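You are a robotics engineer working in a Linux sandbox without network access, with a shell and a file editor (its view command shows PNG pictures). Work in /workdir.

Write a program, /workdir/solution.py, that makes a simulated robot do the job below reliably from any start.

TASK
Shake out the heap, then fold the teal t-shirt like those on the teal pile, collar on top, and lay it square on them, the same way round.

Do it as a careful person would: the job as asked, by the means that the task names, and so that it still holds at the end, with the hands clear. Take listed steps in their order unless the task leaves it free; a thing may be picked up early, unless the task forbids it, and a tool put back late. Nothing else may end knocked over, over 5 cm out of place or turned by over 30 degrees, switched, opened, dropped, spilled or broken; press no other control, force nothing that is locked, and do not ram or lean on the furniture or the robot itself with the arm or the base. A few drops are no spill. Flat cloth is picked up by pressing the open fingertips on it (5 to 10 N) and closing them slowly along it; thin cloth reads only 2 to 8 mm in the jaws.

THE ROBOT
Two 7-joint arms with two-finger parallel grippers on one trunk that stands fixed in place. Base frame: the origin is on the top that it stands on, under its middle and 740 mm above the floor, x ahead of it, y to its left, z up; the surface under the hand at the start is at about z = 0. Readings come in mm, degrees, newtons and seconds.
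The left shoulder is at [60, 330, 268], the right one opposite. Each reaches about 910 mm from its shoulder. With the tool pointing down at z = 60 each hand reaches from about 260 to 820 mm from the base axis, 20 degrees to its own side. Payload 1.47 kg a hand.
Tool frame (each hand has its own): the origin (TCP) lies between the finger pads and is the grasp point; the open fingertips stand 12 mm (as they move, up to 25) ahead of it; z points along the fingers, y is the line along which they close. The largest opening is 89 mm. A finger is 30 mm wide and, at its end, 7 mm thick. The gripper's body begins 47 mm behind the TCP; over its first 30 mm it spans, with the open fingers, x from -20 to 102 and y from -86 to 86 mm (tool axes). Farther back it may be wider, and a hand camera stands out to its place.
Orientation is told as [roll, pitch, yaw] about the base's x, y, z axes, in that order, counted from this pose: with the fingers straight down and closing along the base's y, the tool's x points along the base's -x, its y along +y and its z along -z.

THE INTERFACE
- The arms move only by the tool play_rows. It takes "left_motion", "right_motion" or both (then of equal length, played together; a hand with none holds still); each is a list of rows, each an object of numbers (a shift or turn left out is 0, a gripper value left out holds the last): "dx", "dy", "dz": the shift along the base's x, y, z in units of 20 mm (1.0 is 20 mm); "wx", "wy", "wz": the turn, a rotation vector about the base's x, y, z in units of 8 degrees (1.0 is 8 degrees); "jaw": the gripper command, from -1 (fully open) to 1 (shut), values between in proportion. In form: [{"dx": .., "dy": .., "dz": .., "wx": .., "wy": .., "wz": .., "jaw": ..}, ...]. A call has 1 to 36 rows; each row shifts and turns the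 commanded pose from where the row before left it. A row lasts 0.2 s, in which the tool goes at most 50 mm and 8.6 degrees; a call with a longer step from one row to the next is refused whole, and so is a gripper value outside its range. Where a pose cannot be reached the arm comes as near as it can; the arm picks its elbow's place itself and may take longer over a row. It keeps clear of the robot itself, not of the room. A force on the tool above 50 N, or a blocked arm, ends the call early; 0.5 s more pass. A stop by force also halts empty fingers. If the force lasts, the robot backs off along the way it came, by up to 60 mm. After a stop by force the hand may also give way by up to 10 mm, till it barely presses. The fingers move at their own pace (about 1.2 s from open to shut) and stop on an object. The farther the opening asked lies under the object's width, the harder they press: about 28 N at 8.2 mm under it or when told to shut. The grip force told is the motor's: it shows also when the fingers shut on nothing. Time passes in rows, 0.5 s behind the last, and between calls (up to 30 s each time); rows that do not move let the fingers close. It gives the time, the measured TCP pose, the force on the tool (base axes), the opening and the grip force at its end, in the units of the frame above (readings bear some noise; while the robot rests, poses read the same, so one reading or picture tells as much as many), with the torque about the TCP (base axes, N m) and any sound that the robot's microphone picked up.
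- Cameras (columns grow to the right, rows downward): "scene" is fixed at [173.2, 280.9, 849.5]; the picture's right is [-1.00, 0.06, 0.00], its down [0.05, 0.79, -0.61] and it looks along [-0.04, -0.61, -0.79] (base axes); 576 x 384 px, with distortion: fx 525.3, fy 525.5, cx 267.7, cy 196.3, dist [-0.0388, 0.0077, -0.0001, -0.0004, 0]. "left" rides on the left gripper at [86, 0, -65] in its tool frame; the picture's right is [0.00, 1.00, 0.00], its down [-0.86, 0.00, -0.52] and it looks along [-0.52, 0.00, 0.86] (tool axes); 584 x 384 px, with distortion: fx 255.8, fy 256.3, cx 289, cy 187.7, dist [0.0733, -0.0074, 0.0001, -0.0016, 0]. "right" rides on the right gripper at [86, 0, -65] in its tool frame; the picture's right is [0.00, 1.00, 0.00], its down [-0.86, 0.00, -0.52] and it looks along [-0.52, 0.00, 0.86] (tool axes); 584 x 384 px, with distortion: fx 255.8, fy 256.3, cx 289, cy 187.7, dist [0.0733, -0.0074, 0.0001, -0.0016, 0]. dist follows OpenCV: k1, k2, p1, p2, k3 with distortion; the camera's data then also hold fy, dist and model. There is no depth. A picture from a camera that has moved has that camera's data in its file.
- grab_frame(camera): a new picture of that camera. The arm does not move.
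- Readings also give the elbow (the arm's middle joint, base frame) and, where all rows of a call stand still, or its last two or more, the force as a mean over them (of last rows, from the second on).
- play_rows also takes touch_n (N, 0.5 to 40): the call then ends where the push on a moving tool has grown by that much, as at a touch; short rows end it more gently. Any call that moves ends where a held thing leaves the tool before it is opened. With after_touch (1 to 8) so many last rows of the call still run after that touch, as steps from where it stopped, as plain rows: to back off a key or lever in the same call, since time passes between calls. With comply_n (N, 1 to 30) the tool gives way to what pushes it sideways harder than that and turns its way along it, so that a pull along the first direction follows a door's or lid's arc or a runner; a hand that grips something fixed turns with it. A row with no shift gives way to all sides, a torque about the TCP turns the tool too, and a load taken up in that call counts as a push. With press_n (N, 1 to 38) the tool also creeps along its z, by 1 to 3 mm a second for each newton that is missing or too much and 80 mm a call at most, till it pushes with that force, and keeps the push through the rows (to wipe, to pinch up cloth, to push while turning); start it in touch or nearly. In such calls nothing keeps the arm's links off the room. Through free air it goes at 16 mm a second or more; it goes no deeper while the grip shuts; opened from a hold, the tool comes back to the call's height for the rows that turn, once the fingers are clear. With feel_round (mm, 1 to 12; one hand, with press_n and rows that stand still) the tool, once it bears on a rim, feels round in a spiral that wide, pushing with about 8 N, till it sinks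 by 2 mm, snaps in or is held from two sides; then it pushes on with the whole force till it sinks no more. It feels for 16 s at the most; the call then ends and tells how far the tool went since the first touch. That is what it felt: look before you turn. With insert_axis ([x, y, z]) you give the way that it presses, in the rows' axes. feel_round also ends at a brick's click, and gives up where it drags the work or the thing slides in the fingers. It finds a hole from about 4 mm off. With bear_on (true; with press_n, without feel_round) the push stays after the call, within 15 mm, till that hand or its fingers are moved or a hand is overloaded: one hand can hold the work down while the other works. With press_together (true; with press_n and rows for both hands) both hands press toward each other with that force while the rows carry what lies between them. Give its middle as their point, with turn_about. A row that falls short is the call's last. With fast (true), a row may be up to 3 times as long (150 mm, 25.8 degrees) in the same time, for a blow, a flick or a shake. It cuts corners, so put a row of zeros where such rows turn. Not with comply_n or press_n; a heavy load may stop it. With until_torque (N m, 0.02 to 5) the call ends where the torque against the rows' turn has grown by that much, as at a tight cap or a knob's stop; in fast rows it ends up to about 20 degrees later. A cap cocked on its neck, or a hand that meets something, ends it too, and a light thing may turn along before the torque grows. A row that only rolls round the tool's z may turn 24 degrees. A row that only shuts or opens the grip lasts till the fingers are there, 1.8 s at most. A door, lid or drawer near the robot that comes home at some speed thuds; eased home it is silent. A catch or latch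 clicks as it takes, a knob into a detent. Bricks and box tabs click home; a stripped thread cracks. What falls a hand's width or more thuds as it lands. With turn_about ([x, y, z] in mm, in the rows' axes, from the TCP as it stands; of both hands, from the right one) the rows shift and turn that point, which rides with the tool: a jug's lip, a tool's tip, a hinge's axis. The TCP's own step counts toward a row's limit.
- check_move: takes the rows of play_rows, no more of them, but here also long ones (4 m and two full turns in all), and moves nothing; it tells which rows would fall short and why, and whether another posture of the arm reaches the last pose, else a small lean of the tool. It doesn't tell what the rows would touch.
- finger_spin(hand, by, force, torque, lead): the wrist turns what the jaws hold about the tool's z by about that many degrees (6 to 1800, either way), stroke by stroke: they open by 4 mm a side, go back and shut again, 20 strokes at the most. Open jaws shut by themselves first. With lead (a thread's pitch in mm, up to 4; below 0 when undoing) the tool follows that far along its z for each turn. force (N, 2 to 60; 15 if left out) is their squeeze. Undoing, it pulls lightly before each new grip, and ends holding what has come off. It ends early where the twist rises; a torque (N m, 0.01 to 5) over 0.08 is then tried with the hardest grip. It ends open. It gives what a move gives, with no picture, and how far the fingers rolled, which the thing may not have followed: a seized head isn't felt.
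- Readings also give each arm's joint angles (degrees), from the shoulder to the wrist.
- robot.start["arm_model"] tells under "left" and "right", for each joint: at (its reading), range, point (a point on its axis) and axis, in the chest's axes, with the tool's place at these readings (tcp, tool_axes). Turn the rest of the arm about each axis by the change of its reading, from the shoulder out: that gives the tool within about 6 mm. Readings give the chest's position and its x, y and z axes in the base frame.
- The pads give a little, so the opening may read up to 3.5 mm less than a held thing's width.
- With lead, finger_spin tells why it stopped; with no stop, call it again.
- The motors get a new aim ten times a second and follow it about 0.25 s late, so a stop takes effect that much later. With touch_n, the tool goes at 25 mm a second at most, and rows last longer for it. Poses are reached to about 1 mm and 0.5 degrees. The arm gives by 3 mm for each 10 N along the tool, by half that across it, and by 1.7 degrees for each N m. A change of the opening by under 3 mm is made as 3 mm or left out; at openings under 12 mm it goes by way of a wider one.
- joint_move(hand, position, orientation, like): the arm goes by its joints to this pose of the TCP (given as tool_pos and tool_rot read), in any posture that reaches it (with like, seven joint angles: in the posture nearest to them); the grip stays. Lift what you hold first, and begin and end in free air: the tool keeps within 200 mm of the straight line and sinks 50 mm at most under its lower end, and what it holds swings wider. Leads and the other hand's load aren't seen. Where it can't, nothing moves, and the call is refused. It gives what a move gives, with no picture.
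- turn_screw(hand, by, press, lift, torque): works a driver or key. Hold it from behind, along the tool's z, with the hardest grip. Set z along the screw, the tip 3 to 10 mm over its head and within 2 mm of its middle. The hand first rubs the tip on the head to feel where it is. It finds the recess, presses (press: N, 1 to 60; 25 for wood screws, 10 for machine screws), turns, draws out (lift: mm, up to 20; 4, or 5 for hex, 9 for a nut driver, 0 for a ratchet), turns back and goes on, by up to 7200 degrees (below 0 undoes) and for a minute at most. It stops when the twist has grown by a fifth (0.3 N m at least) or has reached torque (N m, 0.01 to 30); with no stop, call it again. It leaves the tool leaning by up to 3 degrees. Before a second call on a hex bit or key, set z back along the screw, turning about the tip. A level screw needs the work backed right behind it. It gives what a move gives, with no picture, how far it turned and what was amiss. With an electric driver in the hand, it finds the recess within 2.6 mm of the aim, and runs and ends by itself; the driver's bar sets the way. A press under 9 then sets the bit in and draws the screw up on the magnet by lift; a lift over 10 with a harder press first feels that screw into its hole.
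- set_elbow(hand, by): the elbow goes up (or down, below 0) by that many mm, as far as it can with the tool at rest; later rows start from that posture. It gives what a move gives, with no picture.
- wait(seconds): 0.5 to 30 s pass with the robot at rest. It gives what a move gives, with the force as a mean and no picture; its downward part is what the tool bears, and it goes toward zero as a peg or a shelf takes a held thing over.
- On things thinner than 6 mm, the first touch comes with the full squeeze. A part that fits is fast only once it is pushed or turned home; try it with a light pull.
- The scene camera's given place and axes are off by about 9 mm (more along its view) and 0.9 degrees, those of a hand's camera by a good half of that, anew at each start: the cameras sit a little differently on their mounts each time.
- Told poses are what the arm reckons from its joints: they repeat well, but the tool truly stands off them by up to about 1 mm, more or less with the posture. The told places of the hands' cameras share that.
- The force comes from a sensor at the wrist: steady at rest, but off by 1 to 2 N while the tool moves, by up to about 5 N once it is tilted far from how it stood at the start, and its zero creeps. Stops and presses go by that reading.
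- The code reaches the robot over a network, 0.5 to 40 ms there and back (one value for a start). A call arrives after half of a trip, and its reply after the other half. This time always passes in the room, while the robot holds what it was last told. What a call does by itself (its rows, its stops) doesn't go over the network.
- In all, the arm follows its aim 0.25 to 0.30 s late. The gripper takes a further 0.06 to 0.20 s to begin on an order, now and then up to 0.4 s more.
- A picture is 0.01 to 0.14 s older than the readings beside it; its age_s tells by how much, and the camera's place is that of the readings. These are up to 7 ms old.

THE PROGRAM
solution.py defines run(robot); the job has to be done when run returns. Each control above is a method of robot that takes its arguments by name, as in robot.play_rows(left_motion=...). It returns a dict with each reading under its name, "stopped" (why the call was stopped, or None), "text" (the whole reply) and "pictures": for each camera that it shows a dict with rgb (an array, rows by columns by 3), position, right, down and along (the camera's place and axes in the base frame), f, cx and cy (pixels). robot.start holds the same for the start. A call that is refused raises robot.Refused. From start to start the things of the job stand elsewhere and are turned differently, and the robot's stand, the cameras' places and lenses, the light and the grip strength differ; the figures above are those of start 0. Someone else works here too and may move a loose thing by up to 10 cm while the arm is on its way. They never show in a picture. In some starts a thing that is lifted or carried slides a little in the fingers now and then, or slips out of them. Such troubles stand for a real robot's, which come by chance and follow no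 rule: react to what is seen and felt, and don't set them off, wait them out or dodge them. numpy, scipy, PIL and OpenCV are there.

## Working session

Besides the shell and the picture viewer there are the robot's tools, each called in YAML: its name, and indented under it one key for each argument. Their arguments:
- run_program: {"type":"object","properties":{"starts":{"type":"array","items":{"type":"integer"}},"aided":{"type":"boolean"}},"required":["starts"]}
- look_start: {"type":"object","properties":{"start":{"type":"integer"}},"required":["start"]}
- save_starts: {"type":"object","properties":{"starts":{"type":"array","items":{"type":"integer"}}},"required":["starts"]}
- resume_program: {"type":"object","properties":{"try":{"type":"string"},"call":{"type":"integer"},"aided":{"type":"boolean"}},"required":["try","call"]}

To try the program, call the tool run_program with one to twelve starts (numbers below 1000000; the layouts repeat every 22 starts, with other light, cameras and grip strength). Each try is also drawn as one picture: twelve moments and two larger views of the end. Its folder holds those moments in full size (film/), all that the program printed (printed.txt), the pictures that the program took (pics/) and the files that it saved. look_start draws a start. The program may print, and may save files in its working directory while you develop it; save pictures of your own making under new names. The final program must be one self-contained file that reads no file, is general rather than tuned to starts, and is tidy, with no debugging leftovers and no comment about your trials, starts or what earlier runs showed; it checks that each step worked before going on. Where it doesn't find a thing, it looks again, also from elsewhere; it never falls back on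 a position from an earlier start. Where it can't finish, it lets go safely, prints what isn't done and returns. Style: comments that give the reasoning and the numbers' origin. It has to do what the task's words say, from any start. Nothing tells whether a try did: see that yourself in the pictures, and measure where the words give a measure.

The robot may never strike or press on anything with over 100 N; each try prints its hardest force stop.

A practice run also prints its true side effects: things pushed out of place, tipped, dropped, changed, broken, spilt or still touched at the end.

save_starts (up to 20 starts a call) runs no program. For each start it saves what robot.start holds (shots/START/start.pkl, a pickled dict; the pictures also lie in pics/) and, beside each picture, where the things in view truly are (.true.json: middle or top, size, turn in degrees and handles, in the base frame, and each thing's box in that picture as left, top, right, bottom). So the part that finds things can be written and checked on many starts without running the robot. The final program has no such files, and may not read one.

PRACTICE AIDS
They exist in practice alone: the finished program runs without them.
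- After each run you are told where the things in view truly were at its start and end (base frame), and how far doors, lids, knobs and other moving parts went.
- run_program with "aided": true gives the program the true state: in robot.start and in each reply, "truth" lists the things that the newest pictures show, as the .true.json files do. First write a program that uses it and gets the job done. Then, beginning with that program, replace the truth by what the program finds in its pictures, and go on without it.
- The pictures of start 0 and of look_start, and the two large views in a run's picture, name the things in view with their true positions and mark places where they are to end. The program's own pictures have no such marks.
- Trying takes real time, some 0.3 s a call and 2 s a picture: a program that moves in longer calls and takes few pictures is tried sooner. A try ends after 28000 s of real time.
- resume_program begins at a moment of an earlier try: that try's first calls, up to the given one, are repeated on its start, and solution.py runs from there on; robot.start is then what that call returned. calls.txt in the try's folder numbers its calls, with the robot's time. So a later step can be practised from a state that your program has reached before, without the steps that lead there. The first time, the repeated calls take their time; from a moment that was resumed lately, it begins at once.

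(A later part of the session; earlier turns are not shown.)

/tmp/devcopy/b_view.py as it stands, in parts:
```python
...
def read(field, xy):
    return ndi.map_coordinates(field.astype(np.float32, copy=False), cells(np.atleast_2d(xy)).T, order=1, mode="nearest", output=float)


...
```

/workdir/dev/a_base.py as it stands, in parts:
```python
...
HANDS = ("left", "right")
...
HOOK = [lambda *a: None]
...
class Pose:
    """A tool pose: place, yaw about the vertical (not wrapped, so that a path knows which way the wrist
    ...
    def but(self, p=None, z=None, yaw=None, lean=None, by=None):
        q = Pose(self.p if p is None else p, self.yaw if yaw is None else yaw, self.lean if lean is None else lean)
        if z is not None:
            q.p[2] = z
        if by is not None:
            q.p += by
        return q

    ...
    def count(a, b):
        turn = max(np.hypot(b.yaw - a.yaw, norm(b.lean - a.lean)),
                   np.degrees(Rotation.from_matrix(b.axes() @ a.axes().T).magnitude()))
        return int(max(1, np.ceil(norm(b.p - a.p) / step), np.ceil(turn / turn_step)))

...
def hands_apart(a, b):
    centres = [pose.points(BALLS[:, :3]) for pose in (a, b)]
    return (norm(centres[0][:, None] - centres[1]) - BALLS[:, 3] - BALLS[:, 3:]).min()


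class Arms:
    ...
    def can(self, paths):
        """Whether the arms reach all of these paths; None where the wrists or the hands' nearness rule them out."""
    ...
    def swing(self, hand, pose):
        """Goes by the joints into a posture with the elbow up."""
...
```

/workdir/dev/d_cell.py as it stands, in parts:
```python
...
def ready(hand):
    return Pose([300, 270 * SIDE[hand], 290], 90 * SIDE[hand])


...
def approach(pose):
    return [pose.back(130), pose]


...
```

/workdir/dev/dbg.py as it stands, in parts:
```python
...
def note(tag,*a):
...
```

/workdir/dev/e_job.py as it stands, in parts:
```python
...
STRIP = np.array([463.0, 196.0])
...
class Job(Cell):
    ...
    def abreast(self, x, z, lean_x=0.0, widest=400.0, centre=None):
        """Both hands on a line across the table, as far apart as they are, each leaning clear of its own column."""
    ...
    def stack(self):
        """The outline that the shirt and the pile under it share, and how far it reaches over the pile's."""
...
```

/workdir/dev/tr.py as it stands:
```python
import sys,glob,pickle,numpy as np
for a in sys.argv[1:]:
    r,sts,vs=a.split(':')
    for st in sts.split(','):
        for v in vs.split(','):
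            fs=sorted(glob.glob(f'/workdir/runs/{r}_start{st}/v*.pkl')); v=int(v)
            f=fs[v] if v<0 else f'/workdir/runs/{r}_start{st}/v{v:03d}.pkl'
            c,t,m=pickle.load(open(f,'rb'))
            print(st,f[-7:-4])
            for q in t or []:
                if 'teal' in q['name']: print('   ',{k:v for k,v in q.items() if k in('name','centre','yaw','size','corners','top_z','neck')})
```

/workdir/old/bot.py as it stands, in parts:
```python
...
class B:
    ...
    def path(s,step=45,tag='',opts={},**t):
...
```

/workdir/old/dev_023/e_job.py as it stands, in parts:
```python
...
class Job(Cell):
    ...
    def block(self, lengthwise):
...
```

run_program:
  starts: [0,1,2,3,5,7,9,10,12,18,19,21]
  aided: true

```text
start 0: the program ran to its end; ended at 624 s after 289 calls; force stops 0; side effects: none; picture: runs/043_start0/film.png
truly, at the start (base frame, mm): teal t-shirt middle [170.0, -102.0, 35.0], its own corners (two of the hem, then the upper outer ends) [[195.0, -163.0, 1.0], [147.0, -112.0, 1.0], [180.0, 5.0, 1.0], [209.0, -78.0, 1.0]], the middle of its top edge [191.0, -87.0, 77.0], 17% lying open; towel middle [387.0, 22.0, 27.0], its own corners [[327.0, 22.0, 1.0], [389.0, -48.0, 19.0], [324.0, 0.0, 50.0], [393.0, 145.0, 1.0]], 22% lying open; winder leaflet middle [585.0, -193.0, 133.0], turned -90.0 degrees; box leaflet middle [585.0, 257.0, 133.0], turned -90.0 degrees; folded teal t-shirt middle [84.0, -526.0, 31.0], turned -84.0 degrees; folded teal t-shirt middle [96.0, -517.0, 10.0], turned -86.0 degrees
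truly, at the end (base frame, mm): teal t-shirt middle [66.0, -520.0, 53.0], its own corners (two of the hem, then the upper outer ends) [[178.0, -442.0, 51.0], [189.0, -537.0, 48.0], [102.0, -472.0, 62.0], [81.0, -562.0, 58.0]], the middle of its top edge [175.0, -480.0, 50.0], 27% lying open; winder leaflet middle [585.0, -193.0, 133.0], turned -90.0 degrees; towel middle [384.0, 34.0, 17.0], its own corners [[312.0, 124.0, 1.0], [367.0, -27.0, 1.0], [360.0, 6.0, 29.0], [403.0, 145.0, 1.0]], 26% lying open; folded teal t-shirt middle [76.0, -522.0, 31.0], turned -75.0 degrees; folded teal t-shirt middle [84.0, -509.0, 10.0], turned -78.0 degrees

start 1: the program ran to its end; ended at 692 s after 339 calls; force stops 0; side effects: none; picture: runs/043_start1/film.png
truly, at the start (base frame, mm): teal t-shirt middle [170.0, -102.0, 35.0], its own corners (two of the hem, then the upper outer ends) [[194.0, -163.0, 1.0], [147.0, -112.0, 1.0], [180.0, 5.0, 1.0], [209.0, -78.0, 1.0]], the middle of its top edge [191.0, -87.0, 77.0], 17% lying open; folded teal t-shirt middle [247.0, -537.0, 31.0], turned -95.0 degrees; towel middle [387.0, 21.0, 27.0], its own corners [[327.0, 22.0, 1.0], [389.0, -48.0, 19.0], [324.0, 0.0, 50.0], [393.0, 145.0, 1.0]], 22% lying open; folded teal t-shirt middle [256.0, -538.0, 10.0], turned -97.0 degrees; winder leaflet middle [585.0, -193.0, 133.0], turned -90.0 degrees
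truly, at the end (base frame, mm): teal t-shirt middle [308.0, 145.0, 16.0], its own corners (two of the hem, then the upper outer ends) [[308.0, 44.0, 21.0], [277.0, -56.0, 3.0], [253.0, 19.0, 1.0], [271.0, 241.0, 30.0]], the middle of its top edge [279.0, 156.0, 38.0], 32% lying open; winder leaflet middle [587.0, -193.0, 133.0], turned -90.0 degrees; folded teal t-shirt middle [242.0, -543.0, 31.0], turned -91.0 degrees; folded teal t-shirt middle [262.0, -542.0, 10.0], turned -93.0 degrees; towel middle [401.0, 30.0, 23.0], its own corners [[345.0, 115.0, 28.0], [359.0, 73.0, 15.0], [374.0, -8.0, 52.0], [439.0, 140.0, 1.0]], 24% lying open
Not done: the shirt didn't come to lie folded on the pile

start 2: the program ran to its end; ended at 614 s after 311 calls; force stops 0; side effects: none; picture: runs/043_start2/film.png
truly, at the start (base frame, mm): teal t-shirt middle [120.0, -152.0, 35.0], its own corners (two of the hem, then the upper outer ends) [[145.0, -213.0, 1.0], [97.0, -162.0, 1.0], [130.0, -45.0, 1.0], [159.0, -128.0, 1.0]], the middle of its top edge [141.0, -137.0, 77.0], 17% lying open; towel middle [337.0, -28.0, 27.0], its own corners [[277.0, -28.0, 1.0], [339.0, -98.0, 19.0], [274.0, -50.0, 50.0], [343.0, 95.0, 1.0]], 22% lying open; winder leaflet middle [535.0, -243.0, 133.0], turned -90.0 degrees; box leaflet middle [535.0, 207.0, 133.0], turned -90.0 degrees; folded teal t-shirt middle [90.0, -528.0, 31.0], turned -88.0 degrees; folded teal t-shirt middle [99.0, -522.0, 10.0], turned -90.0 degrees
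truly, at the end (base frame, mm): teal t-shirt middle [184.0, 27.0, 6.0], its own corners (two of the hem, then the upper outer ends) [[121.0, -225.0, 8.0], [270.0, -214.0, 2.0], [392.0, 134.0, 2.0], [216.0, 155.0, 6.0]], the middle of its top edge [140.0, 244.0, 2.0], 66% lying open; winder leaflet middle [538.0, -243.0, 133.0], turned -91.0 degrees; towel middle [343.0, -11.0, 20.0], its own corners [[275.0, 61.0, 27.0], [289.0, 28.0, 8.0], [321.0, -48.0, 30.0], [361.0, 94.0, 10.0]], 23% lying open; folded teal t-shirt middle [93.0, -533.0, 31.0], turned -84.0 degrees; folded teal t-shirt middle [106.0, -524.0, 10.0], turned -86.0 degrees
Not done: the shirt didn't come to lie folded on the pile

start 3: the program ran to its end; ended at 340 s after 158 calls; force stops 0; side effects: none; picture: runs/043_start3/film.png
truly, at the start (base frame, mm): teal t-shirt middle [210.0, -227.0, 36.0], its own corners (two of the hem, then the upper outer ends) [[137.0, -223.0, 3.0], [222.0, -206.0, 20.0], [226.0, -328.0, 1.0], [156.0, -150.0, 1.0]], the middle of its top edge [303.0, -275.0, 3.0], 17% lying open; towel middle [437.0, -129.0, 27.0], its own corners [[377.0, -128.0, 1.0], [439.0, -198.0, 19.0], [374.0, -150.0, 50.0], [443.0, -5.0, 1.0]], 22% lying open; folded teal t-shirt middle [172.0, -565.0, 31.0], turned -66.0 degrees; folded teal t-shirt middle [180.0, -557.0, 10.0], turned -68.0 degrees; box leaflet middle [635.0, 107.0, 133.0], turned -90.0 degrees; winder leaflet middle [635.0, -343.0, 133.0], turned -90.0 degrees
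truly, at the end (base frame, mm): teal t-shirt middle [162.0, -539.0, 53.0], its own corners (two of the hem, then the upper outer ends) [[257.0, -437.0, 53.0], [292.0, -551.0, 55.0], [184.0, -482.0, 61.0], [172.0, -569.0, 53.0]], the middle of its top edge [266.0, -488.0, 48.0], 28% lying open; towel middle [445.0, -115.0, 17.0], its own corners [[357.0, -59.0, 1.0], [394.0, -165.0, 1.0], [418.0, -152.0, 15.0], [508.0, -6.0, 1.0]], 25% lying open; folded teal t-shirt middle [173.0, -541.0, 31.0], turned -66.0 degrees; winder leaflet middle [635.0, -343.0, 133.0], turned -90.0 degrees; folded teal t-shirt middle [179.0, -532.0, 10.0], turned -69.0 degrees

start 5: the program ran to its end; ended at 589 s after 297 calls; force stops 0; side effects: none; picture: runs/043_start5/film.png
truly, at the start (base frame, mm): teal t-shirt middle [192.0, -15.0, 35.0], its own corners (two of the hem, then the upper outer ends) [[167.0, 45.0, 1.0], [215.0, -6.0, 1.0], [182.0, -123.0, 1.0], [153.0, -39.0, 1.0]], the middle of its top edge [171.0, -31.0, 77.0], 17% lying open; towel middle [437.0, 72.0, 27.0], its own corners [[377.0, 72.0, 1.0], [439.0, 2.0, 19.0], [374.0, 50.0, 50.0], [443.0, 195.0, 1.0]], 22% lying open; winder leaflet middle [635.0, -143.0, 133.0], turned -90.0 degrees; folded teal t-shirt middle [280.0, -420.0, 31.0], turned -66.0 degrees; folded teal t-shirt middle [288.0, -411.0, 10.0], turned -68.0 degrees; box leaflet middle [635.0, 307.0, 133.0], turned -90.0 degrees
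truly, at the end (base frame, mm): teal t-shirt middle [268.0, 44.0, 9.0], its own corners (two of the hem, then the upper outer ends) [[424.0, -167.0, 2.0], [178.0, -208.0, 4.0], [263.0, 163.0, 28.0], [385.0, 136.0, 10.0]], the middle of its top edge [178.0, 218.0, 2.0], 62% lying open; folded teal t-shirt middle [286.0, -423.0, 31.0], turned -64.0 degrees; folded teal t-shirt middle [293.0, -415.0, 10.0], turned -66.0 degrees; winder leaflet middle [637.0, -143.0, 133.0], turned -90.0 degrees
Not done: the shirt didn't come to lie folded on the pile

start 7: the program ran to its end; ended at 540 s after 288 calls; force stops 0; side effects: none; picture: runs/043_start7/film.png
truly, at the start (base frame, mm): teal t-shirt middle [192.0, -16.0, 35.0], its own corners (two of the hem, then the upper outer ends) [[168.0, 45.0, 1.0], [215.0, -6.0, 1.0], [182.0, -123.0, 1.0], [153.0, -40.0, 1.0]], the middle of its top edge [171.0, -31.0, 77.0], 17% lying open; box leaflet middle [635.0, 307.0, 133.0], turned -90.0 degrees; towel middle [437.0, 71.0, 27.0], its own corners [[377.0, 72.0, 1.0], [439.0, 2.0, 19.0], [374.0, 50.0, 50.0], [443.0, 195.0, 1.0]], 22% lying open; folded teal t-shirt middle [284.0, -364.0, 31.0], turned -85.0 degrees; winder leaflet middle [635.0, -143.0, 133.0], turned -90.0 degrees; folded teal t-shirt middle [296.0, -355.0, 10.0], turned -88.0 degrees
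truly, at the end (base frame, mm): teal t-shirt middle [295.0, 119.0, 21.0], its own corners (two of the hem, then the upper outer ends) [[255.0, 45.0, 12.0], [222.0, 14.0, 6.0], [262.0, -44.0, 1.0], [315.0, 273.0, 44.0]], the middle of its top edge [345.0, 113.0, 29.0], 24% lying open; folded teal t-shirt middle [288.0, -366.0, 31.0], turned -83.0 degrees; folded teal t-shirt middle [300.0, -356.0, 10.0], turned -85.0 degrees; winder leaflet middle [639.0, -143.0, 133.0], turned -90.0 degrees
Not done: the shirt didn't come to lie folded on the pile

start 9: the program ran to its end; ended at 580 s after 282 calls; force stops 0; side effects: none; picture: runs/043_start9/film.png
truly, at the start (base frame, mm): teal t-shirt middle [210.0, -127.0, 36.0], its own corners (two of the hem, then the upper outer ends) [[137.0, -123.0, 3.0], [222.0, -106.0, 20.0], [226.0, -228.0, 1.0], [156.0, -50.0, 1.0]], the middle of its top edge [303.0, -175.0, 3.0], 17% lying open; towel middle [437.0, -28.0, 27.0], its own corners [[377.0, -28.0, 1.0], [439.0, -98.0, 19.0], [374.0, -50.0, 50.0], [443.0, 95.0, 1.0]], 22% lying open; folded teal t-shirt middle [266.0, -506.0, 31.0], turned -98.0 degrees; box leaflet middle [635.0, 207.0, 133.0], turned -90.0 degrees; winder leaflet middle [635.0, -243.0, 133.0], turned -90.0 degrees; folded teal t-shirt middle [275.0, -510.0, 10.0], turned -100.0 degrees
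truly, at the end (base frame, mm): teal t-shirt middle [264.0, -3.0, 13.0], its own corners (two of the hem, then the upper outer ends) [[336.0, -85.0, 13.0], [235.0, -190.0, 10.0], [420.0, -135.0, 1.0], [167.0, 234.0, 14.0]], the middle of its top edge [380.0, 136.0, 2.0], 45% lying open; folded teal t-shirt middle [267.0, -510.0, 31.0], turned -94.0 degrees; folded teal t-shirt middle [276.0, -510.0, 10.0], turned -96.0 degrees; winder leaflet middle [635.0, -243.0, 133.0], turned -90.0 degrees; towel middle [446.0, -19.0, 19.0], its own corners [[392.0, 45.0, 24.0], [392.0, -85.0, 7.0], [410.0, -53.0, 31.0], [446.0, 82.0, 3.0]], 22% lying open
Not done: the shirt didn't come to lie folded on the pile

start 10: the program ran to its end; ended at 577 s after 290 calls; force stops 0; side effects: none; picture: runs/043_start10/film.png
truly, at the start (base frame, mm): teal t-shirt middle [120.0, -152.0, 35.0], its own corners (two of the hem, then the upper outer ends) [[145.0, -213.0, 1.0], [97.0, -162.0, 1.0], [130.0, -45.0, 1.0], [159.0, -128.0, 1.0]], the middle of its top edge [141.0, -137.0, 77.0], 17% lying open; winder leaflet middle [535.0, -243.0, 133.0], turned -90.0 degrees; towel middle [337.0, -28.0, 27.0], its own corners [[277.0, -28.0, 1.0], [339.0, -98.0, 19.0], [274.0, -50.0, 50.0], [343.0, 95.0, 1.0]], 22% lying open; folded teal t-shirt middle [109.0, -548.0, 31.0], turned -116.0 degrees; folded teal t-shirt middle [119.0, -544.0, 10.0], turned -119.0 degrees; box leaflet middle [535.0, 207.0, 133.0], turned -90.0 degrees
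truly, at the end (base frame, mm): teal t-shirt middle [219.0, -18.0, 12.0], its own corners (two of the hem, then the upper outer ends) [[95.0, 26.0, 13.0], [97.0, -86.0, 22.0], [253.0, -68.0, 1.0], [378.0, 10.0, 10.0]], the middle of its top edge [349.0, -10.0, 2.0], 44% lying open; winder leaflet middle [537.0, -243.0, 133.0], turned -90.0 degrees; towel middle [331.0, -8.0, 34.0], its own corners [[288.0, 77.0, 24.0], [252.0, 41.0, 19.0], [299.0, -40.0, 43.0], [362.0, 96.0, 1.0]], 23% lying open; folded teal t-shirt middle [114.0, -552.0, 31.0], turned -114.0 degrees; folded teal t-shirt middle [124.0, -547.0, 10.0], turned -117.0 degrees
Not done: the shirt didn't come to lie folded on the pile

start 12: the program ran to its end; ended at 549 s after 264 calls; force stops 0; side effects: none; picture: runs/043_start12/film.png
truly, at the start (base frame, mm): teal t-shirt middle [210.0, -227.0, 36.0], its own corners (two of the hem, then the upper outer ends) [[137.0, -223.0, 3.0], [222.0, -206.0, 20.0], [226.0, -328.0, 1.0], [156.0, -150.0, 1.0]], the middle of its top edge [303.0, -275.0, 3.0], 17% lying open; towel middle [437.0, -128.0, 27.0], its own corners [[377.0, -128.0, 1.0], [439.0, -198.0, 19.0], [374.0, -150.0, 50.0], [443.0, -5.0, 1.0]], 22% lying open; folded teal t-shirt middle [214.0, -569.0, 31.0], turned -81.0 degrees; folded teal t-shirt middle [225.0, -558.0, 10.0], turned -84.0 degrees; box leaflet middle [635.0, 107.0, 133.0], turned -90.0 degrees; winder leaflet middle [635.0, -343.0, 133.0], turned -90.0 degrees
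truly, at the end (base frame, mm): teal t-shirt middle [243.0, 25.0, 7.0], its own corners (two of the hem, then the upper outer ends) [[346.0, -176.0, 4.0], [127.0, -202.0, 45.0], [239.0, 120.0, 10.0], [465.0, 150.0, 1.0]], the middle of its top edge [210.0, 234.0, 3.0], 70% lying open; towel middle [446.0, -111.0, 19.0], its own corners [[374.0, -48.0, 15.0], [404.0, -184.0, 10.0], [408.0, -141.0, 17.0], [500.0, 1.0, 1.0]], 24% lying open; winder leaflet middle [635.0, -343.0, 133.0], turned -90.0 degrees; folded teal t-shirt middle [214.0, -569.0, 31.0], turned -81.0 degrees; folded teal t-shirt middle [225.0, -558.0, 10.0], turned -84.0 degrees
Not done: the shirt didn't come to lie folded on the pile

start 18: the program ran to its end; ended at 571 s after 282 calls; force stops 0; side effects: none; picture: runs/043_start18/film.png
truly, at the start (base frame, mm): teal t-shirt middle [220.0, -152.0, 35.0], its own corners (two of the hem, then the upper outer ends) [[244.0, -213.0, 1.0], [197.0, -162.0, 1.0], [230.0, -45.0, 1.0], [259.0, -128.0, 1.0]], the middle of its top edge [241.0, -137.0, 77.0], 17% lying open; folded teal t-shirt middle [238.0, -542.0, 31.0], turned -120.0 degrees; folded teal t-shirt middle [248.0, -539.0, 10.0], turned -123.0 degrees; towel middle [437.0, -29.0, 27.0], its own corners [[377.0, -28.0, 1.0], [439.0, -98.0, 19.0], [374.0, -50.0, 50.0], [443.0, 95.0, 1.0]], 22% lying open; winder leaflet middle [635.0, -243.0, 133.0], turned -90.0 degrees
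truly, at the end (base frame, mm): teal t-shirt middle [242.0, 32.0, 7.0], its own corners (two of the hem, then the upper outer ends) [[317.0, -174.0, 1.0], [102.0, -203.0, 14.0], [242.0, 135.0, 12.0], [451.0, 122.0, 1.0]], the middle of its top edge [219.0, 242.0, 3.0], 71% lying open; folded teal t-shirt middle [240.0, -549.0, 31.0], turned -117.0 degrees; winder leaflet middle [639.0, -243.0, 133.0], turned -91.0 degrees; folded teal t-shirt middle [250.0, -545.0, 10.0], turned -120.0 degrees; towel middle [443.0, -16.0, 18.0], its own corners [[384.0, 73.0, 17.0], [415.0, -72.0, 3.0], [411.0, -59.0, 14.0], [456.0, 93.0, 1.0]], 25% lying open
Not done: the shirt didn't come to lie folded on the pile

start 19: the program ran to its end; ended at 569 s after 287 calls; force stops 0; side effects: none; picture: runs/043_start19/film.png
truly, at the start (base frame, mm): teal t-shirt middle [120.0, -152.0, 35.0], its own corners (two of the hem, then the upper outer ends) [[145.0, -213.0, 1.0], [97.0, -162.0, 1.0], [130.0, -45.0, 1.0], [159.0, -128.0, 1.0]], the middle of its top edge [141.0, -137.0, 77.0], 17% lying open; towel middle [337.0, -28.0, 27.0], its own corners [[277.0, -28.0, 1.0], [339.0, -98.0, 19.0], [274.0, -50.0, 50.0], [343.0, 95.0, 1.0]], 22% lying open; winder leaflet middle [535.0, -243.0, 133.0], turned -90.0 degrees; box leaflet middle [535.0, 207.0, 133.0], turned -90.0 degrees
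truly, at the end (base frame, mm): teal t-shirt middle [187.0, 37.0, 7.0], its own corners (two of the hem, then the upper outer ends) [[81.0, -225.0, 6.0], [311.0, -190.0, 2.0], [350.0, 120.0, 2.0], [159.0, 130.0, 5.0]], the middle of its top edge [130.0, 243.0, 2.0], 67% lying open; winder leaflet middle [535.0, -243.0, 133.0], turned -90.0 degrees; towel middle [340.0, -10.0, 21.0], its own corners [[286.0, 44.0, 17.0], [262.0, 7.0, 5.0], [318.0, -36.0, 28.0], [379.0, 94.0, 1.0]], 24% lying open; folded teal t-shirt middle [71.0, -555.0, 31.0], turned -84.0 degrees
Not done: the shirt didn't come to lie folded on the pile

start 21: the program ran to its end; ended at 558 s after 274 calls; force stops 0; side effects: none; picture: runs/043_start21/film.png
truly, at the start (base frame, mm): teal t-shirt middle [202.0, -41.0, 36.0], its own corners (two of the hem, then the upper outer ends) [[277.0, -45.0, 2.0], [190.0, -62.0, 20.0], [186.0, 60.0, 1.0], [256.0, -118.0, 1.0]], the middle of its top edge [109.0, 7.0, 3.0], 17% lying open; towel middle [437.0, 72.0, 27.0], its own corners [[377.0, 72.0, 1.0], [439.0, 2.0, 19.0], [374.0, 50.0, 50.0], [443.0, 195.0, 1.0]], 22% lying open; folded teal t-shirt middle [287.0, -464.0, 31.0], turned -69.0 degrees; folded teal t-shirt middle [295.0, -453.0, 10.0], turned -72.0 degrees; winder leaflet middle [635.0, -143.0, 133.0], turned -90.0 degrees; box leaflet middle [635.0, 307.0, 133.0], turned -90.0 degrees
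truly, at the end (base frame, mm): teal t-shirt middle [390.0, 122.0, 9.0], its own corners (two of the hem, then the upper outer ends) [[312.0, -129.0, 2.0], [435.0, -109.0, 5.0], [359.0, 245.0, 22.0], [377.0, 196.0, 1.0]], the middle of its top edge [379.0, 333.0, 2.0], 52% lying open; folded teal t-shirt middle [379.0, -260.0, 31.0], turned -1.0 degrees; folded teal t-shirt middle [377.0, -252.0, 10.0], turned -3.0 degrees; winder leaflet middle [635.0, -143.0, 133.0], turned -90.0 degrees
Not done: the shirt didn't come to lie folded on the pile
```

```bash
cd /workdir; cat > dev/sum.py <<'E'
import sys,glob,re
for d in sorted(glob.glob(f'/workdir/runs/{sys.argv[1]}_start*'),key=lambda d:int(d.split('start')[1])):
    try: L=open(d+'/log.txt').read()
    except: continue
    ev=[]
    for seg in re.split(r'\nlook ',L)[1:]:
        n=seg.split()[0]; m=re.search(r'# lie area (\d+) print \S+(?: \[[^\]]*\] (\S+))?',seg)
        a=re.findall(r'# hold (\w+)',seg)+['trail']*seg.count('# trail')+['T('+t[:28]+')' for t in re.findall(r'# trouble (.*)',seg)]
        if m: ev.append(f"{n}:{'+'.join(a) or ('c' if '# pinch' in seg else 'S')}")
        elif a: ev.append('+'.join(a))
        if '# push' in seg: ev.append('p')
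    t=re.findall(r'\n\[(\d+)\|([\d.]+)',L)[-1]
    print(d.split('start')[1],t,' '.join(ev))
    for l in re.findall(r'# (block.*|home.*)',L)+re.findall(r'# (stack.*)\nlook \d+[^\n]*\n# (?:push|trouble)',L): print('      ',l[:150])
    print('      ',open(d+'/printed.txt').read().strip()[-200:]) if open(d+'/printed.txt').read().strip() else None
E
python dev/sum.py 043
```

```text
0 ('3398', '623.5') 12:trail 13:c 14:c 15:c 16:shoulder 17:flip 18:c 19:side 20:trail 21:c 22:side 23:flip 24:flip 25:fold 26:S half p p p
       block <[300.  98.] 90.0 [470. 190.]> fill 1.00 out 13 gear [91.2 12.7] [36 39 76  2  4 27]
       home <[  70. -521.] 13.0 [222. 197.]> <[  88. -527.] 3.8 [222. 197.]>
       stack <[ 300. -275.] 90.6 [233. 200.]> fill 0.99 out 7 gear [-37.3  13.2] <[ 304. -272.] 90.1 [222. 197.]> 11.06
1 ('3437', '691.8') 12:trail 13:c 14:hem 15:shoulder 16:side 17:flip 18:fold 19:S T(the arms can't make the half) 24:c 25:flip 26:fold 27:S half T(the shirt doesn't lie square) 34:trail 35:trail 36:trail 37:S
       block <[349. 104.] 90.0 [458. 184.]> fill 0.99 out 11 gear [82.3  6.2] [26 78 65 14 27  4]
       block <[339. 110.] 90.0 [466. 204.]> fill 0.97 out 11 gear [ 78.2 -16.8] [15 51 65 39 42 78]
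       stack <[ 341. -259.] 85.2 [240. 220.]> fill 0.98 out 20 gear [-34.9 -12.4] <[ 341. -251.] 88.2 [222. 197.]> 29.67
       Not done: the shirt didn't come to lie folded on the pile
2 ('3062', '614.3') 12:trail 13:c 14:c 15:hem 16:shoulder 17:flip 18:flip 19:fold 20:S T(the arms can't make the half) 25:c 26:flip 27:fold 28:S T(the arms can't make the half) 33:c 34:flip 35:S
       block <[292.  96.] 90.0 [470. 181.]> fill 1.00 out 9 gear [84.2 20.1] [36 91 53  4 21 54]
       block <[297.  97.] 89.5 [468. 187.]> fill 1.00 out 9 gear [84.7 11.4] [27 53 54  5 19 23]
       Not done: the shirt didn't come to lie folded on the pile
3 ('1761', '340.1') 12:trail 13:c 14:side 15:flip 16:fold 17:S half p p p
       block <[301. 100.] 90.0 [466. 196.]> fill 1.00 out 11 gear [89.7 11.1] [15  1 65  1  1 22]
       home <[ 168. -539.] 17.8 [222. 197.]> <[ 174. -566.] 22.0 [222. 197.]>
       stack <[ 296. -267.] 89.4 [233. 205.]> fill 1.00 out 10 gear [-35.   11.7] <[ 301. -262.] 89.9 [222. 197.]> 12.68
5 ('3046', '589.2') 12:trail 13:c 14:hem 15:shoulder 16:side 17:flip 18:fold 19:S T(the arms can't make the half) 24:c 25:side 26:fold 27:S T(the arms can't make the half) 32:c 33:flip 34:c 35:S
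       block <[392.  98.] 90.0 [470. 190.]> fill 1.00 out 9 gear [83.4  3.8] [36 39 54  4 24  4]
       block <[393. 103.] 89.0 [466. 197.]> fill 0.99 out 11 gear [90.6 -2.2] [17  7 66 19  2 26]
       Not done: the shirt didn't come to lie folded on the pile
7 ('3166', '540.4') 12:trail 13:c 14:hem 15:shoulder 16:flip 17:flip 18:fold 19:S T(the arms can't make the half) 24:c 25:c 26:c 27:c 28:trail 29:c 30:trail 31:S
       block <[391. 103.] 89.5 [472. 191.]> fill 0.98 out 11 gear [80.3 -2.1] [44 28 67 28 35 25]
       Not done: the shirt didn't come to lie folded on the pile
9 ('3336', '580.2') 12:trail 13:c 14:c 15:trail 16:c 17:trail 18:c 19:c 20:hem 21:shoulder 22:side 23:fold 24:S T(the arms can't make the half) 29:c 30:c 31:S
       block <[393.  98.] 89.5 [472. 181.]> fill 1.00 out 11 gear [89.1 18.6] [46 94 63  3  3 49]
       Not done: the shirt didn't come to lie folded on the pile
10 ('3138', '577.2') 12:trail 13:c 14:hem 15:shoulder 16:side 17:flip 18:fold 19:strip 20:flip 21:fold 22:S T(the arms can't make the half) 27:c 28:hem 29:hem 30:c 31:S
       block <[297.  89.] 89.5 [456. 174.]> fill 1.00 out 15 gear [77.9 28.3] [ 36 137  91   5  43  83]
       block <[292.  99.] 91.0 [464. 194.]> fill 0.99 out 11 gear [80.8  6.4] [ 5 13 64 16 33  5]
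       Not done: the shirt didn't come to lie folded on the pile
12 ('3344', '549.5') 12:trail 13:c 14:c 15:trail 16:c 17:hem 18:shoulder 19:side 20:flip 21:flip 22:side 23:c 24:c 25:hem 26:shoulder 27:S
       Not done: the shirt didn't come to lie folded on the pile
18 ('3253', '570.8') 12:trail 13:c 14:hem 15:shoulder 16:side 17:flip 18:fold 19:S T(the arms can't make the half) 24:c 25:c 26:c 27:hem 28:shoulder 29:side 30:side 31:S
       block <[399.  98.] 88.5 [459. 191.]> fill 0.99 out 11 gear [89.1 -3.7] [21 30 67 21  3 31]
       Not done: the shirt didn't come to lie folded on the pile
19 ('3046', '569.4') 12:trail 13:c 14:c 15:hem 16:shoulder 17:side 18:flip 19:fold 20:S T(the arms can't make the half) 25:c 26:c 27:side 28:fold 29:strip 30:side 31:S
       block <[290.  99.] 90.0 [476. 194.]> fill 0.99 out 7 gear [79.4 -0.4] [66 14 40 13 38 19]
       block <[297. 102.] 86.0 [461. 180.]> fill 0.98 out 10 gear [94.4 -3.1] [ 11 102  60  29  16  29]
       Not done: the shirt didn't come to lie folded on the pile
21 ('2970', '557.7') 12:trail 13:c 14:side 15:fold 16:S T(the arms can't make the half) 21:c 22:c 23:c 24:hem 25:shoulder 26:flip 27:side 28:flip 29:fold 30:S T(the arms can't make the half) 33:S
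       block <[394. 102.] 88.0 [470. 193.]> fill 0.99 out 11 gear [86.3 -0.3] [37 22 62 20 13 19]
       block <[393. 100.] 88.0 [466. 197.]> fill 0.98 out 11 gear [95. -1.] [14  9 63 22 18 21]
       Not done: the shirt didn't come to lie folded on the pile
```

```bash
cd /workdir; for s in 1 2 5 7 9 10 18 19 21; do echo "== $s"; grep '^#' runs/043_start$s/log.txt | grep -B9 "trouble the arms can't make" | grep -v '# lie\|# block\|# hold\|^--' | cut -c1-210 | uniq -c| head -9; done
```

```text
== 1
      1 # pile <[ 246. -538.] -6.7 [222. 197.]> 0.93
      1 # pile <[ 351. -254.] 88.3 [222. 197.]> 0.92
      1 # can: left hand would fall short: row 23, 25 (row 23: the arm would meet the other arm; short by 31.0 mm and 0.0 degrees; no clear posture reaches the last 
      2 # can: wrist
      1 # no plan [('left', array([277.2, 108.3]), 90, 8), ('right', array([420.8, 108.3]), 90, 11)]
      1 # trouble the arms can't make the half fold
== 2
      1 # can: left hand would fall short: row 26, 27, 28 (row 26: the arm would meet the other arm; short by 27.0 mm and 0.0 degrees; no clear posture reaches the l
      1 # can: left hand would fall short: row 22, 23, 24, 25, 26, 27, 28, 29 (row 22: the arm would meet the other arm; short by 29.0 mm and 0.0 degrees; no clear p
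      6 # can: wrist
      1 # no plan [('left', array([221.3, 102.2]), 90, 10), ('right', array([362.7, 102.2]), 90, 11)]
      1 # trouble the arms can't make the half fold
      1 # can: left hand would fall short: row 21, 22, 23, 24, 25, 26, 27, 28, 29 (row 21: the arm would meet the other arm; short by 7.0 mm and 0.0 degrees; no clea
      7 # can: wrist
      1 # no plan [('left', array([223.1, 104.5]), 90, 10), ('right', array([370.6, 103.2]), 90, 11)]
      1 # trouble the arms can't make the half fold
== 5
      1 # pile <[ 280. -421.] 22.2 [222. 197.]> 0.92
      1 # pile <[ 394. -267.] 90.3 [222. 197.]> 0.89
      1 # can: left hand would fall short: row 24 (row 24: the arm would meet the other arm; short by 31.0 mm and 0.0 degrees; no clear posture reaches the last pose
      3 # can: wrist
      1 # no plan [('left', array([317.2, 103.4]), 90, 8), ('right', array([466.8, 103.4]), 90, 11)]
      1 # trouble the arms can't make the half fold
      1 # pile <[ 282. -422.] 22.9 [222. 197.]> 0.93
      1 # pile <[ 388. -260.] 88.4 [222. 197.]> 0.91
      1 # can: left hand would fall short: row 25 (row 25: the arm would meet the other arm; short by 11.0 mm and 0.0 degrees; no clear posture reaches the last pose
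== 7
      1 # pile <[ 285. -366.] 3.3 [222. 197.]> 0.91
      1 # pile <[ 392. -263.] 89.7 [222. 197.]> 0.91
      1 # can: left hand would fall short: row 23, 24 (row 23: the arm would meet the other arm; short by 6.0 mm and 0.0 degrees; no clear posture reaches the last p
      4 # can: wrist
      1 # no plan [('left', array([315.7, 105.7]), 90, 8), ('right', array([467.2, 104.3]), 90, 11)]
      1 # trouble the arms can't make the half fold
== 9
      1 # pile <[ 265. -508.] -10.0 [222. 197.]> 0.93
      1 # pile <[ 392. -269.] 89.7 [222. 197.]> 0.93
      1 # can: left hand would fall short: row 22, 24 (row 22: the arm would meet the other arm; short by 26.0 mm and 0.0 degrees; no clear posture reaches the last 
      2 # can: wrist
      1 # no plan [('left', array([322.1, 109.3]), 90, 8), ('right', array([463.1, 108.1]), 90, 11)]
      1 # trouble the arms can't make the half fold
== 10
      8 # can: wrist
      1 # no plan [('left', array([215.1, 100. ]), 91, 10), ('right', array([369. , 102.7]), 91, 11)]
      1 # trouble the arms can't make the half fold
== 18
      1 # pile <[ 236. -542.] -32.6 [222. 197.]> 0.93
      1 # pile <[ 390. -262.] 86.0 [222. 197.]> 0.93
      1 # can: left hand would fall short: row 24 (row 24: the arm would meet the other arm; short by 29.0 mm and 0.0 degrees; no clear posture reaches the last pose
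      3 # can: wrist
      1 # no plan [('left', array([323.9, 111.2]), 88, 8), ('right', array([475. , 107.2]), 88, 11)]
      1 # trouble the arms can't make the half fold
== 19
      8 # can: wrist
      1 # no plan [('left', array([213.1, 100.4]), 90, 10), ('right', array([366.9, 100.4]), 90, 11)]
      1 # trouble the arms can't make the half fold
== 21
      1 # pile <[ 287. -465.] 18.4 [222. 197.]> 0.93
      1 # pile <[ 383. -263.] 88.3 [222. 197.]> 0.91
      1 # can: left hand would fall short: row 23, 24, 25 (row 23: the arm would meet the other arm; short by 14.0 mm and 0.0 degrees; no clear posture reaches the l
      4 # can: wrist
      1 # no plan [('left', array([317.6, 112.8]), 88, 8), ('right', array([470. , 107.4]), 88, 11)]
      1 # trouble the arms can't make the half fold
      1 # pile <[ 290. -466.] 18.9 [222. 197.]> 0.92
      1 # pile <[ 382. -261.] 87.6 [222. 197.]> 0.9
      1 # can: left hand would fall short: row 24, 25 (row 24: the arm would meet the other arm; short by 6.0 mm and 0.0 degrees; no clear posture reaches the last p
```

View /workdir/runs/043_start3/film.png

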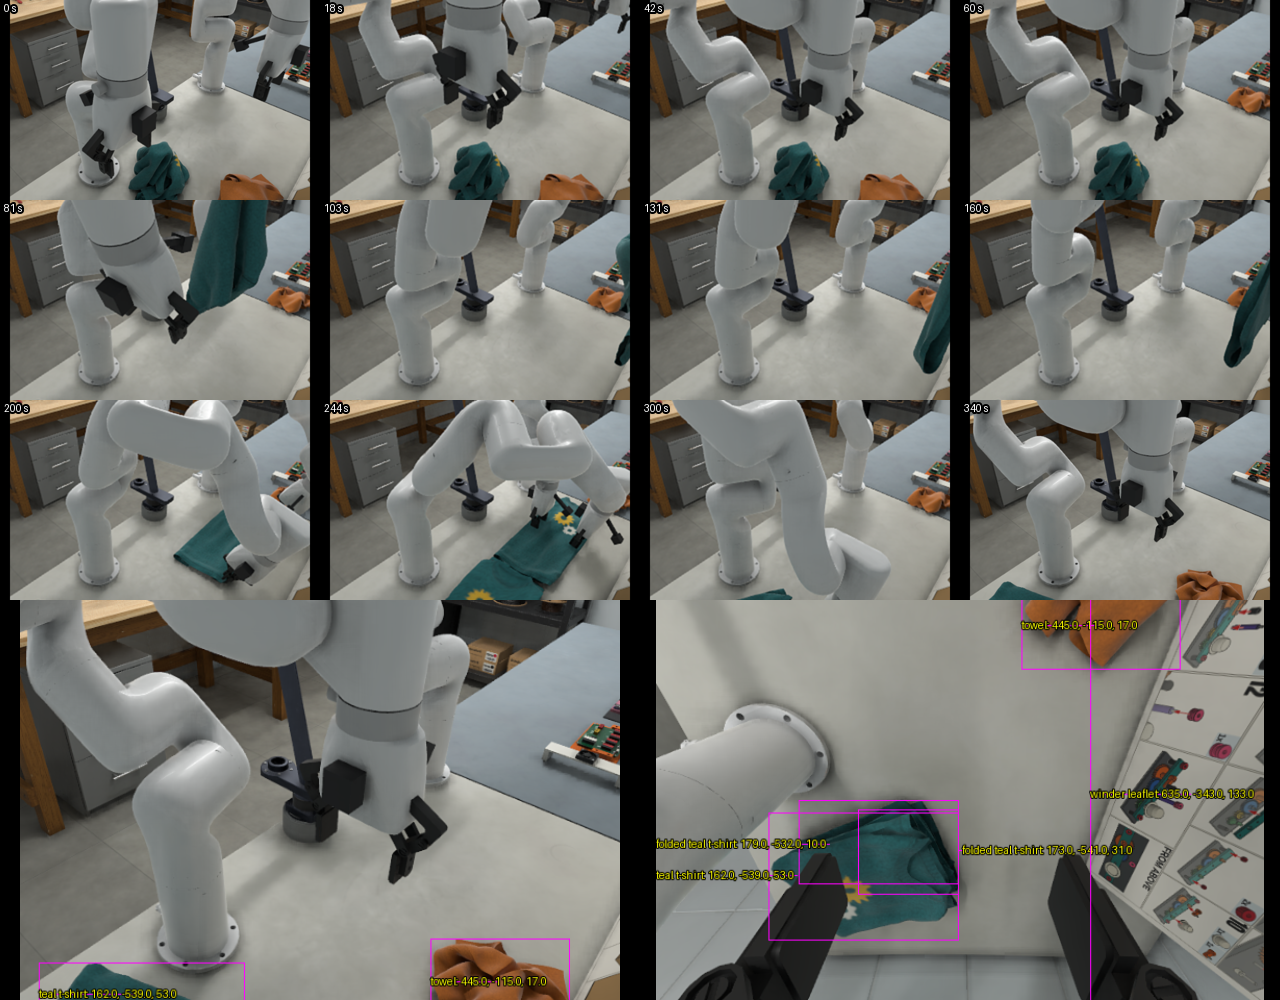

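```bash
cd /workdir; for s in 0 3 1; do grep -B1 '^# stack' runs/043_start$s/log.txt | grep ^look | cut -d' ' -f2 | tr '\n' ' '; echo; done; python dev/top.py 043:0:26,29 043:3:17,20 043:1:27,30 -c 2; grep '^# stack\|^# push' runs/043_start0/log.txt runs/043_start3/log.txt | cut -c1-170
```

```text
29 31 32 33 
20 22 23 24 
30 
runs/043_start0/log.txt:# stack <[ 300. -275.] 90.6 [233. 200.]> fill 0.99 out 7 gear [-37.3  13.2] <[ 304. -272.] 90.1 [222. 197.]> 11.06
runs/043_start0/log.txt:# push <[ 304. -272.] 90.1 [222. 197.]> [  0.  120.   -0.5]
runs/043_start0/log.txt:# stack <[ 277. -393.] 71.4 [231. 201.]> fill 1.00 out 7 gear [-36.4  13.5] <[ 284. -390.] 70.4 [222. 197.]> 12.66
runs/043_start0/log.txt:# push <[ 277. -393.] 71.4 [222. 197.]> [  0. 120.  -1.]
runs/043_start0/log.txt:# stack <[ 190. -479.] 29.1 [232. 202.]> fill 0.99 out 7 gear [-38.8  11.6] <[ 203. -488.] 32.1 [222. 197.]> 17.55
runs/043_start0/log.txt:# push <[ 190. -479.] 29.1 [222. 197.]> [  0.  120.   -0.5]
runs/043_start0/log.txt:# stack <[  70. -521.] 13.0 [240. 201.]> fill 1.00 out 5 gear [-44.2  14.1] <[  77. -519.] 9.5 [222. 197.]> 18.54
runs/043_start3/log.txt:# stack <[ 296. -267.] 89.4 [233. 205.]> fill 1.00 out 10 gear [-35.   11.7] <[ 301. -262.] 89.9 [222. 197.]> 12.68
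runs/043_start3/log.txt:# push <[ 301. -262.] 89.9 [222. 197.]> [  0. 120.   0.]
runs/043_start3/log.txt:# stack <[ 296. -387.] 88.9 [232. 205.]> fill 1.00 out 10 gear [-35.1  11.6] <[ 301. -382.] 89.9 [222. 197.]> 12.68
runs/043_start3/log.txt:# push <[ 296. -387.] 88.9 [222. 197.]> [ 0. 85. -1.]
runs/043_start3/log.txt:# stack <[ 267. -470.] 60.6 [233. 206.]> fill 1.00 out 10 gear [-35.5  12.2] <[ 274. -469.] 61.1 [222. 197.]> 14.27
runs/043_start3/log.txt:# push <[ 267. -470.] 60.6 [222. 197.]> [  0. 120.  -1.]
runs/043_start3/log.txt:# stack <[ 168. -539.] 17.8 [232. 206.]> fill 1.00 out 8 gear [-36.8  10. ] <[ 176. -549.] 21.3 [222. 197.]> 18.29
```

View /workdir/pics/a.png

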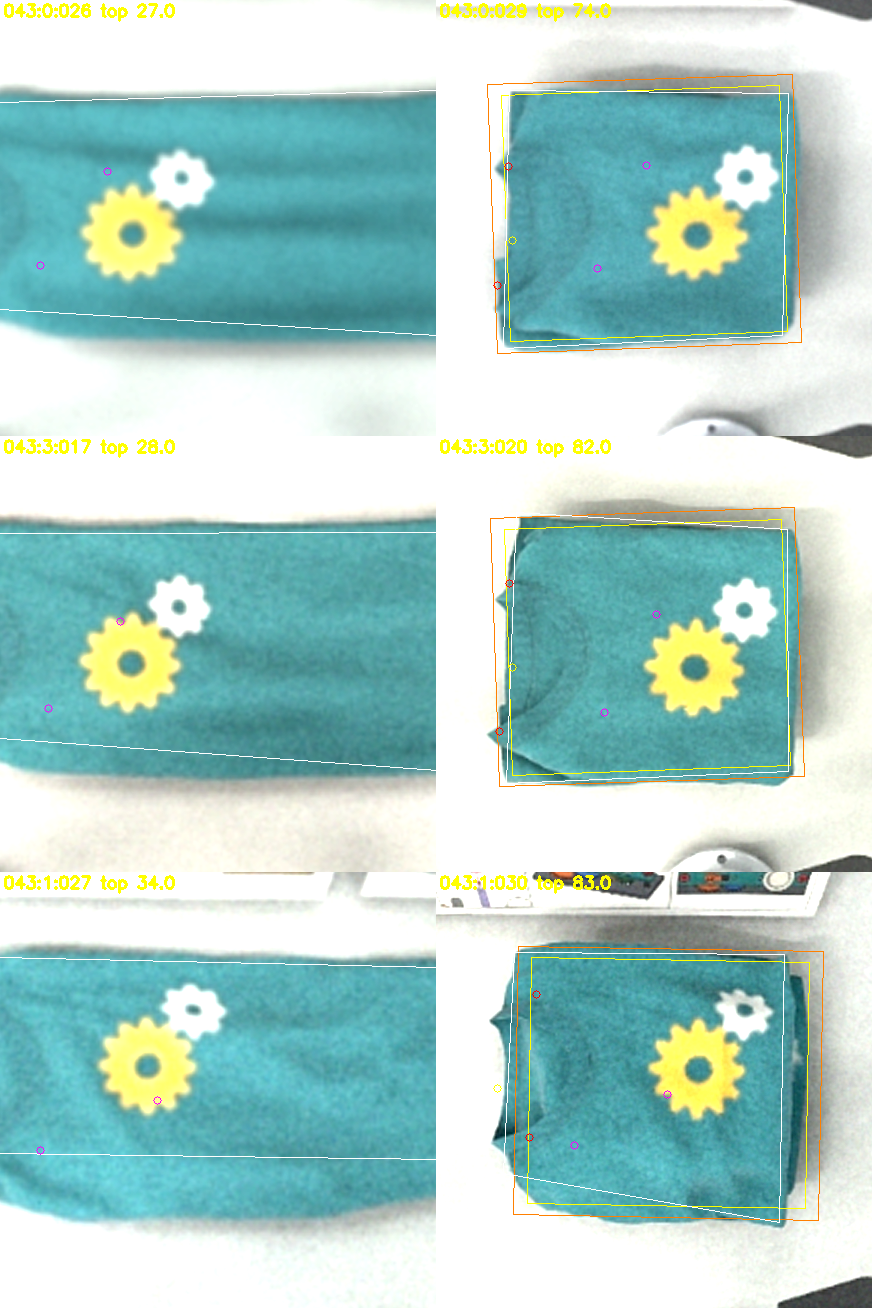

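```bash
cd /workdir; grep -A16 '# hold half' runs/043_start1/log.txt | cut -c1-200; python dev/tr.py 043:1:29,30 | cut -c1-220
cat > solution.py <<'E'
import sys; sys.path.insert(0,'/workdir/dev')
import dbg
from e_job import *
import a_base
def run(robot):
    job=Job(robot); arms=job.arms; note('job',job)
    arms.swing("right", ready("right")); arms.swing("left", ready("left"))
    last=[None]; h0=a_base.HOOK[0]
    a_base.HOOK[0]=lambda t,*a:last.__setitem__(0,(t,)+a)
    for xs in (276,330,378):
      for rt,lt in ((12,0),(6,6),(0,12)):
        for ll,rl in ((18,0),(18,12),(18,24),(26,12),(26,24),(10,24)):
            res=[]
            for extra in (0,25,50,75):
                P={'left':Pose([xs-74,105,31],180,(lt,0)),'right':Pose([xs+74,105,33],-180,(-rt,0))}
                paths={h:approach(P[h]) for h in HANDS}
                for y,z,f in ((105,45,0),(45,95,0),(-90,100,0),(-200,100,.4),(-280,100,.7),(-356-extra,94,1)):
                    paths['left'].append(P['left'].but(p=[xs-74,y,z],lean=(lt,-ll*f)))
                    paths['right'].append(P['right'].but(p=[xs+74,y,z],lean=(-rt,rl*f)))
                last[0]=None; v=arms.can(paths)
                res.append('ok' if v else str(last[0])[6:100])
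                if not v: break
            print(xs,'tilt r,l',rt,lt,'lean l,r',ll,rl,int(hands_apart(P['left'],P['right'])),res)
    # the Z-lay near the columns
    for xs in (270,280,290):
      for cy in (100,80):
        arms.swing('left',Pose([394,200,535],90)); arms.swing('right',Pose([394,-205,535],-90))
        end, paths = xs + STRIP[1] / 2 - 7, {}
        for hand, wide in zip(HANDS, STRIP[1] - np.array([11, 2])):
            marks = ((end - 18, 450), (end - 18, 385), (end - wide, wide + 31), (end - wide + 50, wide - 24), (end - 23, 62, -20), (end, 38, -25))
            paths[hand] = [job.abreast(*mark, centre=cy)[hand] for mark in marks]
        last[0]=None; print('Z',xs,cy,arms.can(paths),last[0])
E
```

```text
# hold half
# pinch {'left': <[257. 110.  31.] 0 [0. 0.]>, 'right': <[421. 110.  31.] -180 [-0. -0.]>}
[2386|469.9|c228] play 15 {}
     l <[257. 111.  31.] -0 [ 0. -0.]> F [-0.3, -0.8, -0.1] gap 49.6 0.0 [50, -7, -2, 165, -1, 22, -131]
     r <[421. 111.  31.] -180 [-0.  0.]> F [-0.3, 0.1, 0.2] gap 50.0 0.1 [16, 42, 40, 102, -35, 48, 72]
[2450|476.1|c229] play 4 {'press_n': 5}
     l <[258. 110.  29.] -0 [ 1. -0.]> F [0.3, -0.5, 5.0] gap 4.8 27.9 [49, -6, -1, 165, -2, 21, -130]
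     r <[422. 112.  27.] -180 [-0.  0.]> F [-0.9, 0.0, 5.2] gap 5.2 6.3 [17, 43, 39, 102, -35, 48, 73]
[2512|481.9|c230] play 26 {}
     l <[ 253. -336.   91.] -2 [  4. -15.]> F [-0.3, -0.1, -1.4] gap 4.4 27.7 [67, 42, 8, 85, -8, 38, -104]
     r <[ 421. -349.   91.] -182 [-0.  0.]> F [-0.2, 0.3, 0.4] gap 4.8 4.8 [-36, -8, 33, 150, 8, 38, -7]
[2521|483.0|c231] play 1 {}
     l <[ 253. -336.   91.] -2 [  4. -15.]> F [-0.3, -0.4, -1.2] gap 29.6 0.0 [67, 42, 8, 85, -8, 38, -104]
     r <[ 420. -349.   91.] -182 [-0.  0.]> F [0.0, 0.2, 0.5] gap 29.6 0.1 [-35, -8, 33, 150, 8, 38, -7]
[2530|484.9|c232] play 6 {}
     l <[ 251. -107.  154.] -2 [  4. -15.]> F [-0.4, -0.7, -1.1] gap 29.6 0.1 [55, -2, 11, 137, 6, 30, -121]
     r <[ 421. -348.  176.] -182 [-0.  0.]> F [-0.3, 0.2, 0.2] gap 29.6 0.0 [-36, -20, 32, 143, 13, 55, -12]
1 029
    {'name': 'teal t-shirt', 'centre': [335.0, 132.0, 10.0], 'corners': [[285.0, 352.0, 11.0], [278.0, -122.0, 2.0], [432.0, -124.0, 20.0], [442.0, 332.0, 10.0]], 'top_z': 34.0, 'neck': [333.0, 349.0, 2.0]}
    {'name': 'folded teal t-shirt', 'centre': [341.0, -249.0, 31.0], 'size': [215.0, 244.0, 21.0], 'yaw': 0.0}
    {'name': 'folded teal t-shirt', 'centre': [338.0, -241.0, 10.0], 'size': [215.0, 244.0, 21.0], 'yaw': -3.0}
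1 030
    {'name': 'teal t-shirt', 'centre': [333.0, -260.0, 56.0], 'corners': [[228.0, -360.0, 63.0], [442.0, -364.0, 58.0], [444.0, -148.0, 57.0], [267.0, -139.0, 37.0]], 'top_z': 83.0, 'neck': [335.0, -134.0, 36.0]}
    {'name': 'folded teal t-shirt', 'centre': [339.0, -271.0, 31.0], 'size': [215.0, 244.0, 21.0], 'yaw': -1.0}
    {'name': 'folded teal t-shirt', 'centre': [337.0, -251.0, 10.0], 'size': [215.0, 244.0, 21.0], 'yaw': -3.0}
```

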